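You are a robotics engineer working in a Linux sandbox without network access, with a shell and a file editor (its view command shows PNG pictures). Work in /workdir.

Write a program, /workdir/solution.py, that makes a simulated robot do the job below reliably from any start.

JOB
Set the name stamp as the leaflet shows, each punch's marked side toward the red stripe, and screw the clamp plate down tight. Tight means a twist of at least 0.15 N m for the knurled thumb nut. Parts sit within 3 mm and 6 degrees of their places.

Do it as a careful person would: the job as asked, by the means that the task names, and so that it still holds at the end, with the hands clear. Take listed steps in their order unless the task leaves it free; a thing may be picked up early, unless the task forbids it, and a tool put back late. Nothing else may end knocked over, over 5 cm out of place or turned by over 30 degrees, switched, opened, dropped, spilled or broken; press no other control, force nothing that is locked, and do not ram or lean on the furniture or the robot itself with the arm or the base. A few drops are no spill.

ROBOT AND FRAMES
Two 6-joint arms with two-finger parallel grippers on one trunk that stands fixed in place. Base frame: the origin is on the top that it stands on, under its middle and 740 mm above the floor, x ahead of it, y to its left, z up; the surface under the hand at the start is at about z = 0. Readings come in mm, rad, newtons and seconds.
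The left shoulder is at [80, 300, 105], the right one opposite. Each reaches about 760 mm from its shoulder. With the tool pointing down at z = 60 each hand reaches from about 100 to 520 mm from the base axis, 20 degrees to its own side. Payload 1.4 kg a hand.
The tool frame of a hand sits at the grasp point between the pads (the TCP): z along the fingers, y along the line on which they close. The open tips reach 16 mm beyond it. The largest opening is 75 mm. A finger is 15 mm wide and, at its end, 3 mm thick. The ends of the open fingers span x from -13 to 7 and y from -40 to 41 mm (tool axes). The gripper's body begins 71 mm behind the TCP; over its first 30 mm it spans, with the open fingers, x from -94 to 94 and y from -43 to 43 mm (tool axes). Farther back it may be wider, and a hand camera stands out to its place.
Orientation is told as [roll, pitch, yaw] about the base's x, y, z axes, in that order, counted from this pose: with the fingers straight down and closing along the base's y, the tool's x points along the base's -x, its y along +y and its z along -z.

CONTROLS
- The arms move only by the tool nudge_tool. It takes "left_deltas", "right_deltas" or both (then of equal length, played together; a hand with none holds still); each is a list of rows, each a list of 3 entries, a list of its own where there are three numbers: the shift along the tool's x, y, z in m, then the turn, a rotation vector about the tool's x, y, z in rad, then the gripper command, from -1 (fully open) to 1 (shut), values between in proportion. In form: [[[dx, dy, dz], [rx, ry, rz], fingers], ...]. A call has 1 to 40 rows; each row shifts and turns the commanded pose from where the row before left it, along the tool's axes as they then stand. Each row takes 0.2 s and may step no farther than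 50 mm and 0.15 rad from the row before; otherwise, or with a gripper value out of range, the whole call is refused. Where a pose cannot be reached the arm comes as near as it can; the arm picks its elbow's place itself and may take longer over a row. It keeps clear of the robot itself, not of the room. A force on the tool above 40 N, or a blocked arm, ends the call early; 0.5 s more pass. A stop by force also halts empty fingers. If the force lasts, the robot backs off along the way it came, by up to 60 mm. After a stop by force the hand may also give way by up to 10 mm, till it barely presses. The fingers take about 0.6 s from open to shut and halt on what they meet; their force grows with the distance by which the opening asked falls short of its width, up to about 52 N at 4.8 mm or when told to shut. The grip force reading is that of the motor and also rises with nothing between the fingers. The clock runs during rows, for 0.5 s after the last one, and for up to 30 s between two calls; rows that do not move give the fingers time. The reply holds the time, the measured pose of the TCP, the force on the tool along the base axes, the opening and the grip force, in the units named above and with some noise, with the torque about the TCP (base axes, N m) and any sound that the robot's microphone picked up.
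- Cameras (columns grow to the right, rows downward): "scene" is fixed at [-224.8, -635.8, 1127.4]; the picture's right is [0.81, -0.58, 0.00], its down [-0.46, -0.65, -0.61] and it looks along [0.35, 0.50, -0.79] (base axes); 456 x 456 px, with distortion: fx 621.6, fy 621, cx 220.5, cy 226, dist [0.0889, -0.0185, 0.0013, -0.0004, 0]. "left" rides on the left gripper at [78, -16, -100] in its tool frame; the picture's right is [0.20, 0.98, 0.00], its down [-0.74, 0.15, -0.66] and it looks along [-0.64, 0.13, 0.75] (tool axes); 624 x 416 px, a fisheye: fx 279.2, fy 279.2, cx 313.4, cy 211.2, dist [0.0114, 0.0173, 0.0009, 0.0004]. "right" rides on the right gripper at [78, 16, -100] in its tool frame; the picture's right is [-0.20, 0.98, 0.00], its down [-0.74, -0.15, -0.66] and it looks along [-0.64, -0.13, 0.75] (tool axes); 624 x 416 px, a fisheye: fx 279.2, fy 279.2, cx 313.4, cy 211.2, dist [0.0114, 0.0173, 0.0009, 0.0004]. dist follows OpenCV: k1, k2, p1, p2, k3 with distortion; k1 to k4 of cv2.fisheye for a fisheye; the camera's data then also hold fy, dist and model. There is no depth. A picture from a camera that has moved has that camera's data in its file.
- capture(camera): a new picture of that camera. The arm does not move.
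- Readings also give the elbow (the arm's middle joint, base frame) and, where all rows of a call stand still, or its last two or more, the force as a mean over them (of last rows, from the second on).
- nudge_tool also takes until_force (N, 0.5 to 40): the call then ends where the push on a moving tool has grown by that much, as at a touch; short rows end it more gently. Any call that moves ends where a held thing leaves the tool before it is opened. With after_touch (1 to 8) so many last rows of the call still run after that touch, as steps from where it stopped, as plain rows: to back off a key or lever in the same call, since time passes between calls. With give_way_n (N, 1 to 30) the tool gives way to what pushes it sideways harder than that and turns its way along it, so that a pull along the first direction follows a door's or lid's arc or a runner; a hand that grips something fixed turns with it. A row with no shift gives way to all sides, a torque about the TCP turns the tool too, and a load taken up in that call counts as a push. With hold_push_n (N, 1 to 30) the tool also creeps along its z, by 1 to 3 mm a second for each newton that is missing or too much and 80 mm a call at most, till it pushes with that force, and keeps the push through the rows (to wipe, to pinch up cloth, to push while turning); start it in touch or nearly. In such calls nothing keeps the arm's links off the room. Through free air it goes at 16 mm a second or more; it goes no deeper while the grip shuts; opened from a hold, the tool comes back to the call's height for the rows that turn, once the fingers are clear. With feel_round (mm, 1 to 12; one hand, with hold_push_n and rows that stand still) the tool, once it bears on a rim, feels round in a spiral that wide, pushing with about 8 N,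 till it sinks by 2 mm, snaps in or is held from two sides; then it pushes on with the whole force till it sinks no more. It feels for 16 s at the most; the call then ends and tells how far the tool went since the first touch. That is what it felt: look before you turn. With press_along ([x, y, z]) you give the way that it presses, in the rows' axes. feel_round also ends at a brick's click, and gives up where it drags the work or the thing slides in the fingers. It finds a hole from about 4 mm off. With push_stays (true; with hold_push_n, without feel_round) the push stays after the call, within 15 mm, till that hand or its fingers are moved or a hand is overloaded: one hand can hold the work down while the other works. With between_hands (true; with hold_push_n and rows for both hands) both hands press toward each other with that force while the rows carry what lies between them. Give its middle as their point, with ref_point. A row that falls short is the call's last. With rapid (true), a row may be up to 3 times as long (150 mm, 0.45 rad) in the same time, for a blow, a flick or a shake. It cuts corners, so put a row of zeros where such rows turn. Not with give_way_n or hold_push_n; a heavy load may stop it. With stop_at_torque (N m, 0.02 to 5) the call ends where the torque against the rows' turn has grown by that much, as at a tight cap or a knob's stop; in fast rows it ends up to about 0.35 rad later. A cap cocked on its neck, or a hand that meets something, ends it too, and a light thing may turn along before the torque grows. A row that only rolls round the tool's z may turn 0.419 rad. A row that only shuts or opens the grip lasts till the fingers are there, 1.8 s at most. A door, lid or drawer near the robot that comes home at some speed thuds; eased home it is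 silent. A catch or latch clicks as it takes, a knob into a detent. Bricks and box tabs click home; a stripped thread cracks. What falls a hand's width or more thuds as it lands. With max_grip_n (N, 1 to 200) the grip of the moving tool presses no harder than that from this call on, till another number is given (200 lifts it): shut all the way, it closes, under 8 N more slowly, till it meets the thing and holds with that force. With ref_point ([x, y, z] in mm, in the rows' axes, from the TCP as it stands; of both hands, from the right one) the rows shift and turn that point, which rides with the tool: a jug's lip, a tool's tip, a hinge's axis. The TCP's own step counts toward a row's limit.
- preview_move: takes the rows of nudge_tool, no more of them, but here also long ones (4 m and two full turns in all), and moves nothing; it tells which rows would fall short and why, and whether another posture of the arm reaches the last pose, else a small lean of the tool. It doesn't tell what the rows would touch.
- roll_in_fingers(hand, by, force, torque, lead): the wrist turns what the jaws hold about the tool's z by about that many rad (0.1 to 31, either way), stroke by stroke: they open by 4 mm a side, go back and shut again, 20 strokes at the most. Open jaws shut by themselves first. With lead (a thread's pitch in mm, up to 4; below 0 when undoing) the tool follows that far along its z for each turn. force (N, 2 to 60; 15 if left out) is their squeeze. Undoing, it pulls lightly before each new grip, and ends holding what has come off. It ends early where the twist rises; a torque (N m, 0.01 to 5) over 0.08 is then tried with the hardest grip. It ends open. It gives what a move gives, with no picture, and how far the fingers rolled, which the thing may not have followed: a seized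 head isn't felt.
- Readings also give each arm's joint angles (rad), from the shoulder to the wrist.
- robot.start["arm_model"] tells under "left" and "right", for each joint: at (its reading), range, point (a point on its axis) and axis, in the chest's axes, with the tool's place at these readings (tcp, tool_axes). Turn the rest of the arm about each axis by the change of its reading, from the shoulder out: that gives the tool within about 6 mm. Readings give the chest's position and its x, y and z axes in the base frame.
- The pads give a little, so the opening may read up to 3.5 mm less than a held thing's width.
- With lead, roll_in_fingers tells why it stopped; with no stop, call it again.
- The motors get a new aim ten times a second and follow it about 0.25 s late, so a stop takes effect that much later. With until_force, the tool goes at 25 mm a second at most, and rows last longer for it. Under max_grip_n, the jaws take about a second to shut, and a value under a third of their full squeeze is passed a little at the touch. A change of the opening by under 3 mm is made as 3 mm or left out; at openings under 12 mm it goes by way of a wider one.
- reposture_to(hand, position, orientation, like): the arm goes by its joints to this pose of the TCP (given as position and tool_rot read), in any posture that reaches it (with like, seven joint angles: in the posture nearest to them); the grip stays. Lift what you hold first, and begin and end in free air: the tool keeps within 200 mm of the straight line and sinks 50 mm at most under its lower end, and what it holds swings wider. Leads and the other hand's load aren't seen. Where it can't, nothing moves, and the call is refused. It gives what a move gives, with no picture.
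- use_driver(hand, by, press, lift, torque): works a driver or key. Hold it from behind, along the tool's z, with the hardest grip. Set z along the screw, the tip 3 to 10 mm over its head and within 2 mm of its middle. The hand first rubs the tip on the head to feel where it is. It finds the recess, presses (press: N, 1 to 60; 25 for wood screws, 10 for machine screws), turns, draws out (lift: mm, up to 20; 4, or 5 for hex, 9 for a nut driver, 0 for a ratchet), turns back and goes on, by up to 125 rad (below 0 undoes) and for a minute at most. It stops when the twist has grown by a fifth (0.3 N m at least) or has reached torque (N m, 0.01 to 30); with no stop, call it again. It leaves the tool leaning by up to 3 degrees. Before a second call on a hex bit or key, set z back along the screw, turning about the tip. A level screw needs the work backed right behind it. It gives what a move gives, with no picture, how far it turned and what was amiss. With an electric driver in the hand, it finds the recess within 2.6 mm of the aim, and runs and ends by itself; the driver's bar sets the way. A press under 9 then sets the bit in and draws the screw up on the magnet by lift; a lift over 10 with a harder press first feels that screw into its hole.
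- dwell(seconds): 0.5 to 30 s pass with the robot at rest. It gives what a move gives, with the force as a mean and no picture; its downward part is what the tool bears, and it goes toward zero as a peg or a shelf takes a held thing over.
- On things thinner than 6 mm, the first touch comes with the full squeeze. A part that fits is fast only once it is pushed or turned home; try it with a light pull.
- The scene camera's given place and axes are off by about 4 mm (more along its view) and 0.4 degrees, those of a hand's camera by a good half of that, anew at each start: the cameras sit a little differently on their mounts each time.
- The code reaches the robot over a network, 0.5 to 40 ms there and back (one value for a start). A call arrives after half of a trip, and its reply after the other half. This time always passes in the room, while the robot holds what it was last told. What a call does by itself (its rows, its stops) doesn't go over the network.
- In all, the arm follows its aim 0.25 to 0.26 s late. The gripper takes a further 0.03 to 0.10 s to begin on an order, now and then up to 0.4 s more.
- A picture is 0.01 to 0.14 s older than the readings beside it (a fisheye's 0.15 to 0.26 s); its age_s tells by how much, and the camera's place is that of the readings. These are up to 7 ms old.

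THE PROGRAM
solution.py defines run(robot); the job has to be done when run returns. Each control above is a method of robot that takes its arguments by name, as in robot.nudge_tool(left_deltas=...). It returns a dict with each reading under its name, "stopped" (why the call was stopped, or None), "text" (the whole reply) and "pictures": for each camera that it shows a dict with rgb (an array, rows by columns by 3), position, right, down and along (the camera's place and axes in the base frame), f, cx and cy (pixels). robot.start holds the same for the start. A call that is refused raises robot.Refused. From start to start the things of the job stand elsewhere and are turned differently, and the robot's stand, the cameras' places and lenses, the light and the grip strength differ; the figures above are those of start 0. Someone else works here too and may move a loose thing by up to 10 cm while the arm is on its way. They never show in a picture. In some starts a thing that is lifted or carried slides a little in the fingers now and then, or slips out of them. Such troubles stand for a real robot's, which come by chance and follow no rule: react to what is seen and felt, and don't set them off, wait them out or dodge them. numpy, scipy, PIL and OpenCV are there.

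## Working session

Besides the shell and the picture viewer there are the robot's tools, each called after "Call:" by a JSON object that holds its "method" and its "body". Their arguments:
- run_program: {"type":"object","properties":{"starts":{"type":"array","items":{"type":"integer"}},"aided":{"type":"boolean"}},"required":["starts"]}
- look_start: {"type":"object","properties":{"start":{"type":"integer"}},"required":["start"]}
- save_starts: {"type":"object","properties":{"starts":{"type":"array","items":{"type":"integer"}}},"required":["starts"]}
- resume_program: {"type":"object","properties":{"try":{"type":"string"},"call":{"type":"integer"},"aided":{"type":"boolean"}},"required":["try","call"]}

Start 0 reads:
clock: 0.0
left_position: [397.6, 292.8, 111.7]
left_tool_rot: [-0.017, 0.014, 0.005]
left_contact_force: [-0.2, 0.0, 0.0]
left_wrist_torque: [-0.03, -0.06, -0.04]
left_finger_gap: 75.1
left_gripper_force: 0.1
left_joint angles: [0.01, 0.442, 0.0, 1.34, 1.374, 1.553, 0.016]
left_elbow: [193.0, 298.0, 344.1]
right_position: [398.6, -294.0, 121.4]
right_tool_rot: [0.012, 0.017, -0.005]
right_contact_force: [0.2, 0.3, 0.3]
right_wrist_torque: [0.01, -0.02, 0.01]
right_finger_gap: 75.1
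right_gripper_force: 0.0
right_joint angles: [0.01, 0.452, 0.0, 1.286, 1.421, 1.559, 0.014]
right_elbow: [194.9, -299.1, 343.0]
chest position: [-0.2, -0.0, 105.1]
chest axes: [[1.0, 0.0, 0.0], [0.0, 1.0, 0.0], [0.0, 0.0, 1.0]]
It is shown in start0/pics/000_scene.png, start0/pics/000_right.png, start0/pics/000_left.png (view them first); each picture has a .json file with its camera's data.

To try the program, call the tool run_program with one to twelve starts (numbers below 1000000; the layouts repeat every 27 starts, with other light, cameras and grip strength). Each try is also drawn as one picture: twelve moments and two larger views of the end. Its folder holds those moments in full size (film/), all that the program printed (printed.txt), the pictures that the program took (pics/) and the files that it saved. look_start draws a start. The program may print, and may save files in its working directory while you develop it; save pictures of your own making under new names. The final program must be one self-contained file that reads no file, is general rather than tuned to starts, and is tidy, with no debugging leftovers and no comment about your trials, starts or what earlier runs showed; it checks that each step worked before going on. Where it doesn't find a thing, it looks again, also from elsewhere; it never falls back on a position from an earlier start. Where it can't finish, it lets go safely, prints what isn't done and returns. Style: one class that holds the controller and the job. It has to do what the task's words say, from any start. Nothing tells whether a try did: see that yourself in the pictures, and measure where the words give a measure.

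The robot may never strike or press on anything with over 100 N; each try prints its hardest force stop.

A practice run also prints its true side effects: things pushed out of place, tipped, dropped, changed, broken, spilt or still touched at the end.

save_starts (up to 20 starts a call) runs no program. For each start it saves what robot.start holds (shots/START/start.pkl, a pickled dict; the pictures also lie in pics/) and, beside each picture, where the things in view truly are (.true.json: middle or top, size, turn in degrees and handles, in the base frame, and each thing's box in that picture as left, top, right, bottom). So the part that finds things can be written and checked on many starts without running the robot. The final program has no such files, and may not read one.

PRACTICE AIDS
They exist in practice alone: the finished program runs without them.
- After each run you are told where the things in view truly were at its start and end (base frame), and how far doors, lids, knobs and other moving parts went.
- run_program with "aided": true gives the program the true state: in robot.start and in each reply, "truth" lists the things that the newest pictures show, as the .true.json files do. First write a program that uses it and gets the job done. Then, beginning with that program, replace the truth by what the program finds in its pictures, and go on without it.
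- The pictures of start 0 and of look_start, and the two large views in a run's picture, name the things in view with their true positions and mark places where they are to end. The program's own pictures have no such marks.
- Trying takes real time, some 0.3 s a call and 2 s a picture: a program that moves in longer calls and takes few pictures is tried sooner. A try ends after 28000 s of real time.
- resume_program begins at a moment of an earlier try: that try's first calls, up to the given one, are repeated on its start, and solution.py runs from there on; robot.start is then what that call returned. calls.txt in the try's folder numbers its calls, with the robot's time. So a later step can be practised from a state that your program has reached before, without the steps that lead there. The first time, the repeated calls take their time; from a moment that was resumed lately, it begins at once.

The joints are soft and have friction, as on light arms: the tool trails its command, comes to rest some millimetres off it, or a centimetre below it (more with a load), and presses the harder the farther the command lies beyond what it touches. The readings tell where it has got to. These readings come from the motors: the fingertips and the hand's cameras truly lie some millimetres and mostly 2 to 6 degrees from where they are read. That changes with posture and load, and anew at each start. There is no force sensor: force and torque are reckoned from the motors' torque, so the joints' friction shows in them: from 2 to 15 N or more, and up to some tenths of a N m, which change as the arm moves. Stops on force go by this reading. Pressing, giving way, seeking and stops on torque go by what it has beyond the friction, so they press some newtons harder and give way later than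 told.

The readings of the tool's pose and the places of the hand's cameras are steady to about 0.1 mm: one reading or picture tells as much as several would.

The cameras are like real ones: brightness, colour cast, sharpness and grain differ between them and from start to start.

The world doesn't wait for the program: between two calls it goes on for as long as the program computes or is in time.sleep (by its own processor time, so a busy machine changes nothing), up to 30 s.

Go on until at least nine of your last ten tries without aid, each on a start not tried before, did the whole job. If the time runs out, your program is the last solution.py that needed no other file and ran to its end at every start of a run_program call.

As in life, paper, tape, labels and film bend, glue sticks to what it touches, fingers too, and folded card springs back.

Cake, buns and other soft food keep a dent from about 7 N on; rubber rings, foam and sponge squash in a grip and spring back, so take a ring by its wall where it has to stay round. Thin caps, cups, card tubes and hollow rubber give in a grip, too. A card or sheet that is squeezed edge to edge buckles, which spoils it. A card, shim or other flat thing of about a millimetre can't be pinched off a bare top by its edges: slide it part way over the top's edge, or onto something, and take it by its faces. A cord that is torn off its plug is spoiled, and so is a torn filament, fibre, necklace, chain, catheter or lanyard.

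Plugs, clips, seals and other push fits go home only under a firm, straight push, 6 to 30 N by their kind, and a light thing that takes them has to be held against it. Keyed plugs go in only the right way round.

```bash
cd /workdir; ls -laR . | head -50; cat start0/pics/*.json; nproc; free -g; python3 -c "import cv2, scipy, numpy, sys; print(cv2.__version__, scipy.__version__, numpy.__version__, sys.version)"
```

```text
.:
total 16
drwxr-xr-x  4 agent agent 4096 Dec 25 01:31 .
drwxr-xr-x 22 root  root  4096 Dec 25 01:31 ..
drwxr-xr-x  2 agent agent 4096 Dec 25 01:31 pics
drwxr-xr-x  3 agent agent 4096 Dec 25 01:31 start0

./pics:
total 8
drwxr-xr-x 2 agent agent 4096 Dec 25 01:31 .
drwxr-xr-x 4 agent agent 4096 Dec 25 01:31 ..

./start0:
total 12
drwxr-xr-x 3 agent agent 4096 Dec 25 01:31 .
drwxr-xr-x 4 agent agent 4096 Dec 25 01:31 ..
drwxr-xr-x 2 agent agent 4096 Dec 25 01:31 pics

./start0/pics:
total 1172
drwxr-xr-x 2 agent agent   4096 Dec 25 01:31 .
drwxr-xr-x 3 agent agent   4096 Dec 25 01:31 ..
-rw-r--r-- 1 agent agent    270 Jan  1  1970 000_left.json
-rw-r--r-- 1 agent agent 406499 Jan  1  1970 000_left.png
-rw-r--r-- 1 agent agent    271 Jan  1  1970 000_right.json
-rw-r--r-- 1 agent agent 401024 Jan  1  1970 000_right.png
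-rw-r--r-- 1 agent agent    277 Jan  1  1970 000_scene.json
-rw-r--r-- 1 agent agent 366457 Jan  1  1970 000_scene.png
{"position": [321.0, 277.7, 214.2], "right": [-0.2073, 0.9782, -0.0139], "down": [0.7468, 0.1674, 0.6436], "along": [0.6319, 0.123, -0.7652], "f": 279.2, "cx": 313.4, "cy": 211.2, "fy": 279.2, "dist": [0.0114, 0.0173, 0.0009, 0.0004], "model": "fisheye", "age_s": 0.229}{"position": [322.1, -279.6, 223.3], "right": [0.2084, 0.9781, 0.0081], "down": [0.7492, -0.165, 0.6414], "along": [0.6287, -0.1276, -0.7671], "f": 279.2, "cx": 313.4, "cy": 211.2, "fy": 279.2, "dist": [0.0114, 0.0173, 0.0009, 0.0004], "model": "fisheye", "age_s": 0.223}{"position": [-224.8, -635.8, 1127.4], "right": [0.8143, -0.5805, 0.0], "down": [-0.4607, -0.6462, -0.6085], "along": [0.3532, 0.4954, -0.7936], "f": 621.6, "cx": 220.5, "cy": 226.0, "fy": 621.0, "dist": [0.0889, -0.0185, 0.0013, -0.0004, 0], "model": "radial", "age_s": 0.118}2
               total        used        free      shared  buff/cache   available
Mem:               3           0           3           0           0           3
Swap:              0           0           0
4.12.0 1.16.1 2.3.5 3.13.15 (main, Aug  5 2026, 12:25:43) [GCC 15.3.0]
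```

View /workdir/start0/pics/000_scene.png

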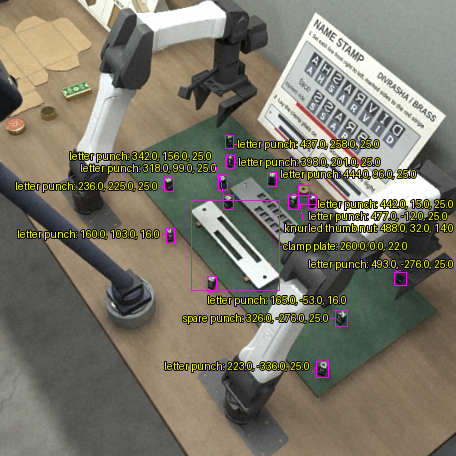

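View /workdir/start0/pics/000_right.png

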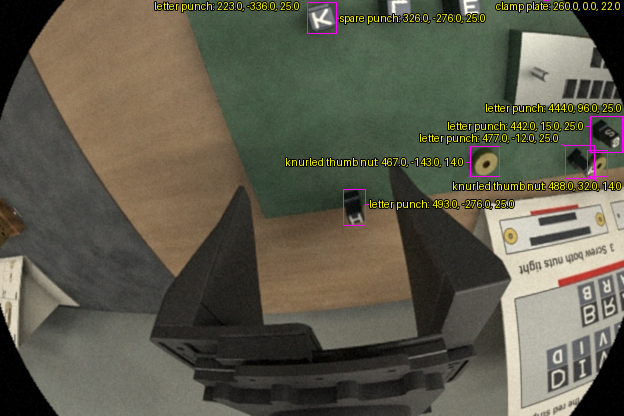

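View /workdir/start0/pics/000_left.png

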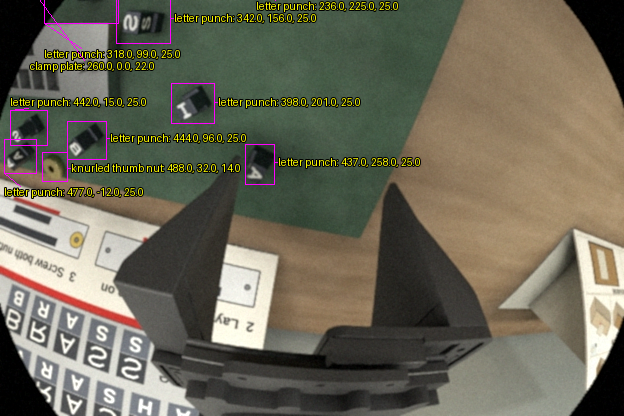

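Call:
{"method": "save_starts", "body": {"starts": [0,1,2,3,4,5,6,7,8,9,10,11,12,13,14,15,16,17,18,19]}}

```text
shots/0: start.pkl, pics/000_scene.true.json, pics/000_right.true.json, pics/000_left.true.json
shots/1: start.pkl, pics/000_scene.true.json, pics/000_right.true.json, pics/000_left.true.json
shots/2: start.pkl, pics/000_scene.true.json, pics/000_right.true.json, pics/000_left.true.json
shots/3: start.pkl, pics/000_scene.true.json, pics/000_right.true.json, pics/000_left.true.json
shots/4: start.pkl, pics/000_scene.true.json, pics/000_right.true.json, pics/000_left.true.json
shots/5: start.pkl, pics/000_scene.true.json, pics/000_right.true.json, pics/000_left.true.json
shots/6: start.pkl, pics/000_scene.true.json, pics/000_right.true.json, pics/000_left.true.json
shots/7: start.pkl, pics/000_scene.true.json, pics/000_right.true.json, pics/000_left.true.json
shots/8: start.pkl, pics/000_scene.true.json, pics/000_right.true.json, pics/000_left.true.json
shots/9: start.pkl, pics/000_scene.true.json, pics/000_right.true.json, pics/000_left.true.json
shots/10: start.pkl, pics/000_scene.true.json, pics/000_right.true.json, pics/000_left.true.json
shots/11: start.pkl, pics/000_scene.true.json, pics/000_right.true.json, pics/000_left.true.json
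shots/12: start.pkl, pics/000_scene.true.json, pics/000_right.true.json, pics/000_left.true.json
shots/13: start.pkl, pics/000_scene.true.json, pics/000_right.true.json, pics/000_left.true.json
shots/14: start.pkl, pics/000_scene.true.json, pics/000_right.true.json, pics/000_left.true.json
shots/15: start.pkl, pics/000_scene.true.json, pics/000_right.true.json, pics/000_left.true.json
shots/16: start.pkl, pics/000_scene.true.json, pics/000_right.true.json, pics/000_left.true.json
shots/17: start.pkl, pics/000_scene.true.json, pics/000_right.true.json, pics/000_left.true.json
shots/18: start.pkl, pics/000_scene.true.json, pics/000_right.true.json, pics/000_left.true.json
shots/19: start.pkl, pics/000_scene.true.json, pics/000_right.true.json, pics/000_left.true.json
```

Call:
{"method": "save_starts", "body": {"starts": [20,21,22,23,24,25,26]}}

```text
shots/20: start.pkl, pics/000_scene.true.json, pics/000_right.true.json, pics/000_left.true.json
shots/21: start.pkl, pics/000_scene.true.json, pics/000_right.true.json, pics/000_left.true.json
shots/22: start.pkl, pics/000_scene.true.json, pics/000_right.true.json, pics/000_left.true.json
shots/23: start.pkl, pics/000_scene.true.json, pics/000_right.true.json, pics/000_left.true.json
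shots/24: start.pkl, pics/000_scene.true.json, pics/000_right.true.json, pics/000_left.true.json
shots/25: start.pkl, pics/000_scene.true.json, pics/000_right.true.json, pics/000_left.true.json
shots/26: start.pkl, pics/000_scene.true.json, pics/000_right.true.json, pics/000_left.true.json
```

```bash
cd /workdir; ls -la shots/0 shots/0/pics; cat shots/0/pics/000_scene.true.json; echo; python3 -c "
import pickle
s=pickle.load(open('shots/0/start.pkl','rb'))
for k,v in s.items():
    if k=='pictures':
        for c,p in v.items(): print(c,{a:(b.shape if a=='rgb' else b) for a,b in p.items()})
    else: print(k,':',v)
"
```

```text
shots/0:
total 2148
drwxr-xr-x  3 agent agent    4096 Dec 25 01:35 .
drwxr-xr-x 29 agent agent    4096 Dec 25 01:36 ..
drwxr-xr-x  2 agent agent    4096 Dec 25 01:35 pics
-rw-r--r--  1 agent agent 2186304 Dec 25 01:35 start.pkl

shots/0/pics:
total 1192
drwxr-xr-x 2 agent agent   4096 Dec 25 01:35 .
drwxr-xr-x 3 agent agent   4096 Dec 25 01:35 ..
-rw-r--r-- 1 agent agent    270 Jan  1  1970 000_left.json
-rw-r--r-- 1 agent agent 408508 Jan  1  1970 000_left.png
-rw-r--r-- 1 agent agent   2517 Jan  1  1970 000_left.true.json
-rw-r--r-- 1 agent agent    271 Jan  1  1970 000_right.json
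-rw-r--r-- 1 agent agent 412389 Jan  1  1970 000_right.png
-rw-r--r-- 1 agent agent   2498 Jan  1  1970 000_right.true.json
-rw-r--r-- 1 agent agent    277 Jan  1  1970 000_scene.json
-rw-r--r-- 1 agent agent 362037 Jan  1  1970 000_scene.png
-rw-r--r-- 1 agent agent   2675 Jan  1  1970 000_scene.true.json
{"time_s": 0.0, "things": [{"name": "letter punch", "centre": [223.0, -336.0, 25.0], "size": [15.0, 18.0, 31.0], "yaw": -54.0, "tilt": 0, "foot_top_z": [9.0, 40.0], "box": [316, 361, 328, 377]}, {"name": "letter punch", "centre": [398.0, 201.0, 25.0], "size": [15.0, 18.0, 31.0], "yaw": -53.0, "tilt": 0, "foot_top_z": [9.0, 40.0], "box": [226, 155, 234, 168]}, {"name": "letter punch", "centre": [160.0, 103.0, 16.0], "size": [15.0, 18.0, 31.0], "yaw": -21.0, "tilt": 0, "foot_top_z": [0.0, 31.0], "box": [166, 228, 174, 243]}, {"name": "letter punch", "centre": [318.0, 99.0, 25.0], "size": [15.0, 18.0, 31.0], "yaw": 90.0, "tilt": 0, "foot_top_z": [9.0, 40.0], "box": [223, 195, 233, 209]}, {"name": "letter punch", "centre": [342.0, 156.0, 25.0], "size": [15.0, 18.0, 31.0], "yaw": 174.0, "tilt": 0, "foot_top_z": [9.0, 40.0], "box": [218, 175, 227, 190]}, {"name": "letter punch", "centre": [493.0, -276.0, 25.0], "size": [15.0, 18.0, 31.0], "yaw": 100.0, "tilt": 0, "foot_top_z": [9.0, 40.0], "box": [394, 272, 406, 285]}, {"name": "letter punch", "centre": [437.0, 258.0, 25.0], "size": [15.0, 18.0, 31.0], "yaw": -17.0, "tilt": 0, "foot_top_z": [9.0, 40.0], "box": [225, 135, 233, 148]}, {"name": "letter punch", "centre": [444.0, 96.0, 25.0], "size": [15.0, 18.0, 31.0], "yaw": 41.0, "tilt": 0, "foot_top_z": [9.0, 40.0], "box": [267, 172, 276, 186]}, {"name": "letter punch", "centre": [236.0, 225.0, 25.0], "size": [15.0, 18.0, 31.0], "yaw": 177.0, "tilt": 0, "foot_top_z": [9.0, 40.0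], "box": [164, 177, 173, 191]}, {"name": "letter punch", "centre": [477.0, -12.0, 25.0], "size": [15.0, 18.0, 31.0], "yaw": -133.0, "tilt": 0, "foot_top_z": [9.0, 40.0], "box": [308, 195, 316, 208]}, {"name": "letter punch", "centre": [165.0, -53.0, 16.0], "size": [15.0, 18.0, 31.0], "yaw": -60.0, "tilt": 0, "foot_top_z": [0.0, 31.0], "box": [207, 276, 216, 291]}, {"name": "letter punch", "centre": [442.0, 15.0, 25.0], "size": [15.0, 18.0, 31.0], "yaw": -61.0, "tilt": 0, "foot_top_z": [9.0, 40.0], "box": [288, 195, 298, 209]}, {"name": "clamp plate", "centre": [260.0, 0.0, 22.0], "size": [254.0, 56.0, 6.0], "yaw": -90.0, "tilt": 0, "foot_top_z": [19.0, 25.0], "box": [191, 200, 279, 290]}, {"name": "knurled thumb nut", "centre": [488.0, 32.0, 14.0], "size": [26.0, 26.0, 10.0], "yaw": 168.0, "tilt": 0, "foot_top_z": [9.0, 20.0], "box": [298, 185, 309, 195]}, {"name": "knurled thumb nut", "centre": [467.0, -143.0, 14.0], "size": [26.0, 26.0, 10.0], "yaw": 55.0, "tilt": 0, "foot_top_z": [9.0, 20.0]}, {"name": "spare punch", "centre": [326.0, -276.0, 25.0], "size": [15.0, 18.0, 31.0], "yaw": -85.0, "tilt": 0, "foot_top_z": [9.0, 40.0], "box": [335, 310, 347, 326]}]}
stopped : None
text : clock: 0.0
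left_position: [397.6, 292.8, 111.7]
left_tool_rot: [-0.017, 0.014, 0.005]
left_contact_force: [-0.2, 0.0, 0.0]
left_wrist_torque: [-0.03, -0.06, -0.04]
left_finger_gap: 75.1
left_gripper_force: 0.1
left_joint angles: [0.01, 0.442, 0.0, 1.34, 1.374, 1.553, 0.016]
left_elbow: [193.0, 298.0, 344.1]
right_position: [398.6, -294.0, 121.4]
right_tool_rot: [0.012, 0.017, -0.005]
right_contact_force: [0.2, 0.3, 0.3]
right_wrist_torque: [0.01, -0.02, 0.01]
right_finger_gap: 75.1
right_gripper_force: 0.0
right_joint angles: [0.01, 0.452, 0.0, 1.286, 1.421, 1.559, 0.014]
right_elbow: [194.9, -299.1, 343.0]
chest position: [-0.2, -0.0, 105.1]
chest axes: [[1.0, 0.0, 0.0], [0.0, 1.0, 0.0], [0.0, 0.0, 1.0]]
clock : 0.0
left_position : [397.6, 292.8, 111.7]
left_tool_rot : [-0.017, 0.014, 0.005]
left_contact_force : [-0.2, 0.0, 0.0]
left_wrist_torque : [-0.03, -0.06, -0.04]
left_finger_gap : 75.1
left_gripper_force : 0.1
left_joint angles : [0.01, 0.442, 0.0, 1.34, 1.374, 1.553, 0.016]
left_elbow : [193.0, 298.0, 344.1]
right_position : [398.6, -294.0, 121.4]
right_tool_rot : [0.012, 0.017, -0.005]
right_contact_force : [0.2, 0.3, 0.3]
right_wrist_torque : [0.01, -0.02, 0.01]
right_finger_gap : 75.1
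right_gripper_force : 0.0
right_joint angles : [0.01, 0.452, 0.0, 1.286, 1.421, 1.559, 0.014]
right_elbow : [194.9, -299.1, 343.0]
chest position : [-0.2, -0.0, 105.1]
chest axes : [[1.0, 0.0, 0.0], [0.0, 1.0, 0.0], [0.0, 0.0, 1.0]]
scene {'position': array([-224.8, -635.8, 1127.4]), 'right': array([ 0.8143, -0.5805,  0.    ]), 'down': array([-0.4607, -0.6462, -0.6085]), 'along': array([ 0.3532,  0.4954, -0.7936]), 'f': 621.6, 'cx': 220.5, 'cy': 226.0, 'fy': 621.0, 'dist': array([ 0.0889, -0.0185,  0.0013, -0.0004,  0.    ]), 'model': 'radial', 'age_s': 0.118, 'rgb': (456, 456, 3)}
right {'position': array([ 322.1, -279.6,  223.3]), 'right': array([0.2084, 0.9781, 0.0081]), 'down': array([ 0.7492, -0.165 ,  0.6414]), 'along': array([ 0.6287, -0.1276, -0.7671]), 'f': 279.2, 'cx': 313.4, 'cy': 211.2, 'fy': 279.2, 'dist': array([0.0114, 0.0173, 0.0009, 0.0004]), 'model': 'fisheye', 'age_s': 0.223, 'rgb': (416, 624, 3)}
left {'position': array([321. , 277.7, 214.2]), 'right': array([-0.2073,  0.9782, -0.0139]), 'down': array([0.7468, 0.1674, 0.6436]), 'along': array([ 0.6319,  0.123 , -0.7652]), 'f': 279.2, 'cx': 313.4, 'cy': 211.2, 'fy': 279.2, 'dist': array([0.0114, 0.0173, 0.0009, 0.0004]), 'model': 'fisheye', 'age_s': 0.229, 'rgb': (416, 624, 3)}
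arm_model : {'left': {'at': [0.01134, 0.44087, 0.0, 1.33971, 1.37392, 1.55387, 0.01588], 'range': [[-2.58309, 3.01942], [-1.53589, 2.05949], [0.0, 0.0], [0.03491, 3.05433], [-1.53589, 1.53589], [0.03491, 3.10669], [-2.05949, 2.05949]], 'point': [[60.0, 300.0, -40.9], [80.0, 299.7, 0.0], [80.0, 299.7, 0.0], [192.6, 298.5, 238.8], [444.7, 295.6, 246.5], [483.3, 295.2, 172.0], [443.3, 295.1, 137.2]], 'axis': [[0.0, 0.0, -1.0], [0.0113, 0.9999, 0.0], [0.0, 0.0, 0.0], [0.0113, 0.9999, 0.0], [0.0113, 0.9999, 0.0], [0.9999, -0.0113, -0.0129], [0.0131, 0.0167, 0.9998]], 'slides': [False, False, False, False, False, False, False], 'tcp': [397.6, 292.7, 6.8], 'tool_axes': [[-0.9999, -0.0046, 0.0131], [-0.0048, 0.9999, -0.0167], [-0.0131, -0.0167, -0.9998]]}, 'right': {'at': [0.0096, 0.45204, 0.0, 1.28631, 1.42052, 1.55858, 0.01484], 'range': [[-2.58309, 3.01942], [-1.53589, 2.05949], [0.0, 0.0], [0.03491, 3.05433], [-1.53589, 1.53589], [0.03491, 3.10669], [-2.05949, 2.05949]], 'point': [[60.0, -300.0, -40.9], [80.0, -299.8, 0.0], [80.0, -299.8, 0.0], [195.3, -298.7, 237.5], [446.9, -296.3, 255.8], [485.1, -295.9, 181.2], [445.0, -295.9, 146.6]], 'axis': [[0.0, 0.0, 1.0], [-0.0096, 1.0, 0.0], [0.0, 0.0, 0.0], [-0.0096, 1.0, 0.0], [-0.0096, 1.0, 0.0], [-0.9998, -0.0096, 0.0172], [-0.0173, 0.012, -0.9998]], 'slides': [False, False, False, False, False, False, False], 'tcp': [398.7, -294.1, 16.4], 'tool_axes': [[-0.9998, 0.0052, 0.0173], [0.0054, 0.9999, 0.0119], [-0.0173, 0.012, -0.9998]]}}
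```

```bash
cd /workdir; mkdir -p v; cat > mont.py <<'E'
import pickle, numpy as np, cv2, sys
def load(i): return pickle.load(open(f'shots/{i}/start.pkl','rb'))
if __name__=='__main__':
    for g in range(3):
        ims=[load(i)['pictures']['scene']['rgb'] for i in range(g*9,g*9+9)]
        print([i.shape for i in ims])
        M=np.vstack([np.hstack(ims[r*3:r*3+3]) for r in range(3)])
        cv2.imwrite(f'v/scene{g}.png',M[:,:,::-1])
    im=load(0)['pictures']['scene']['rgb']
    cv2.imwrite('v/s0big.png',cv2.resize(im,None,fx=3,fy=3,interpolation=cv2.INTER_CUBIC)[:,:,::-1])
E
python3 mont.py
```

```text
[(456, 456, 3), (456, 456, 3), (456, 456, 3), (456, 456, 3), (456, 456, 3), (456, 456, 3), (456, 456, 3), (456, 456, 3), (456, 456, 3)]
[(456, 456, 3), (456, 456, 3), (456, 456, 3), (456, 456, 3), (456, 456, 3), (456, 456, 3), (456, 456, 3), (456, 456, 3), (456, 456, 3)]
[(456, 456, 3), (456, 456, 3), (456, 456, 3), (456, 456, 3), (456, 456, 3), (456, 456, 3), (456, 456, 3), (456, 456, 3), (456, 456, 3)]
```

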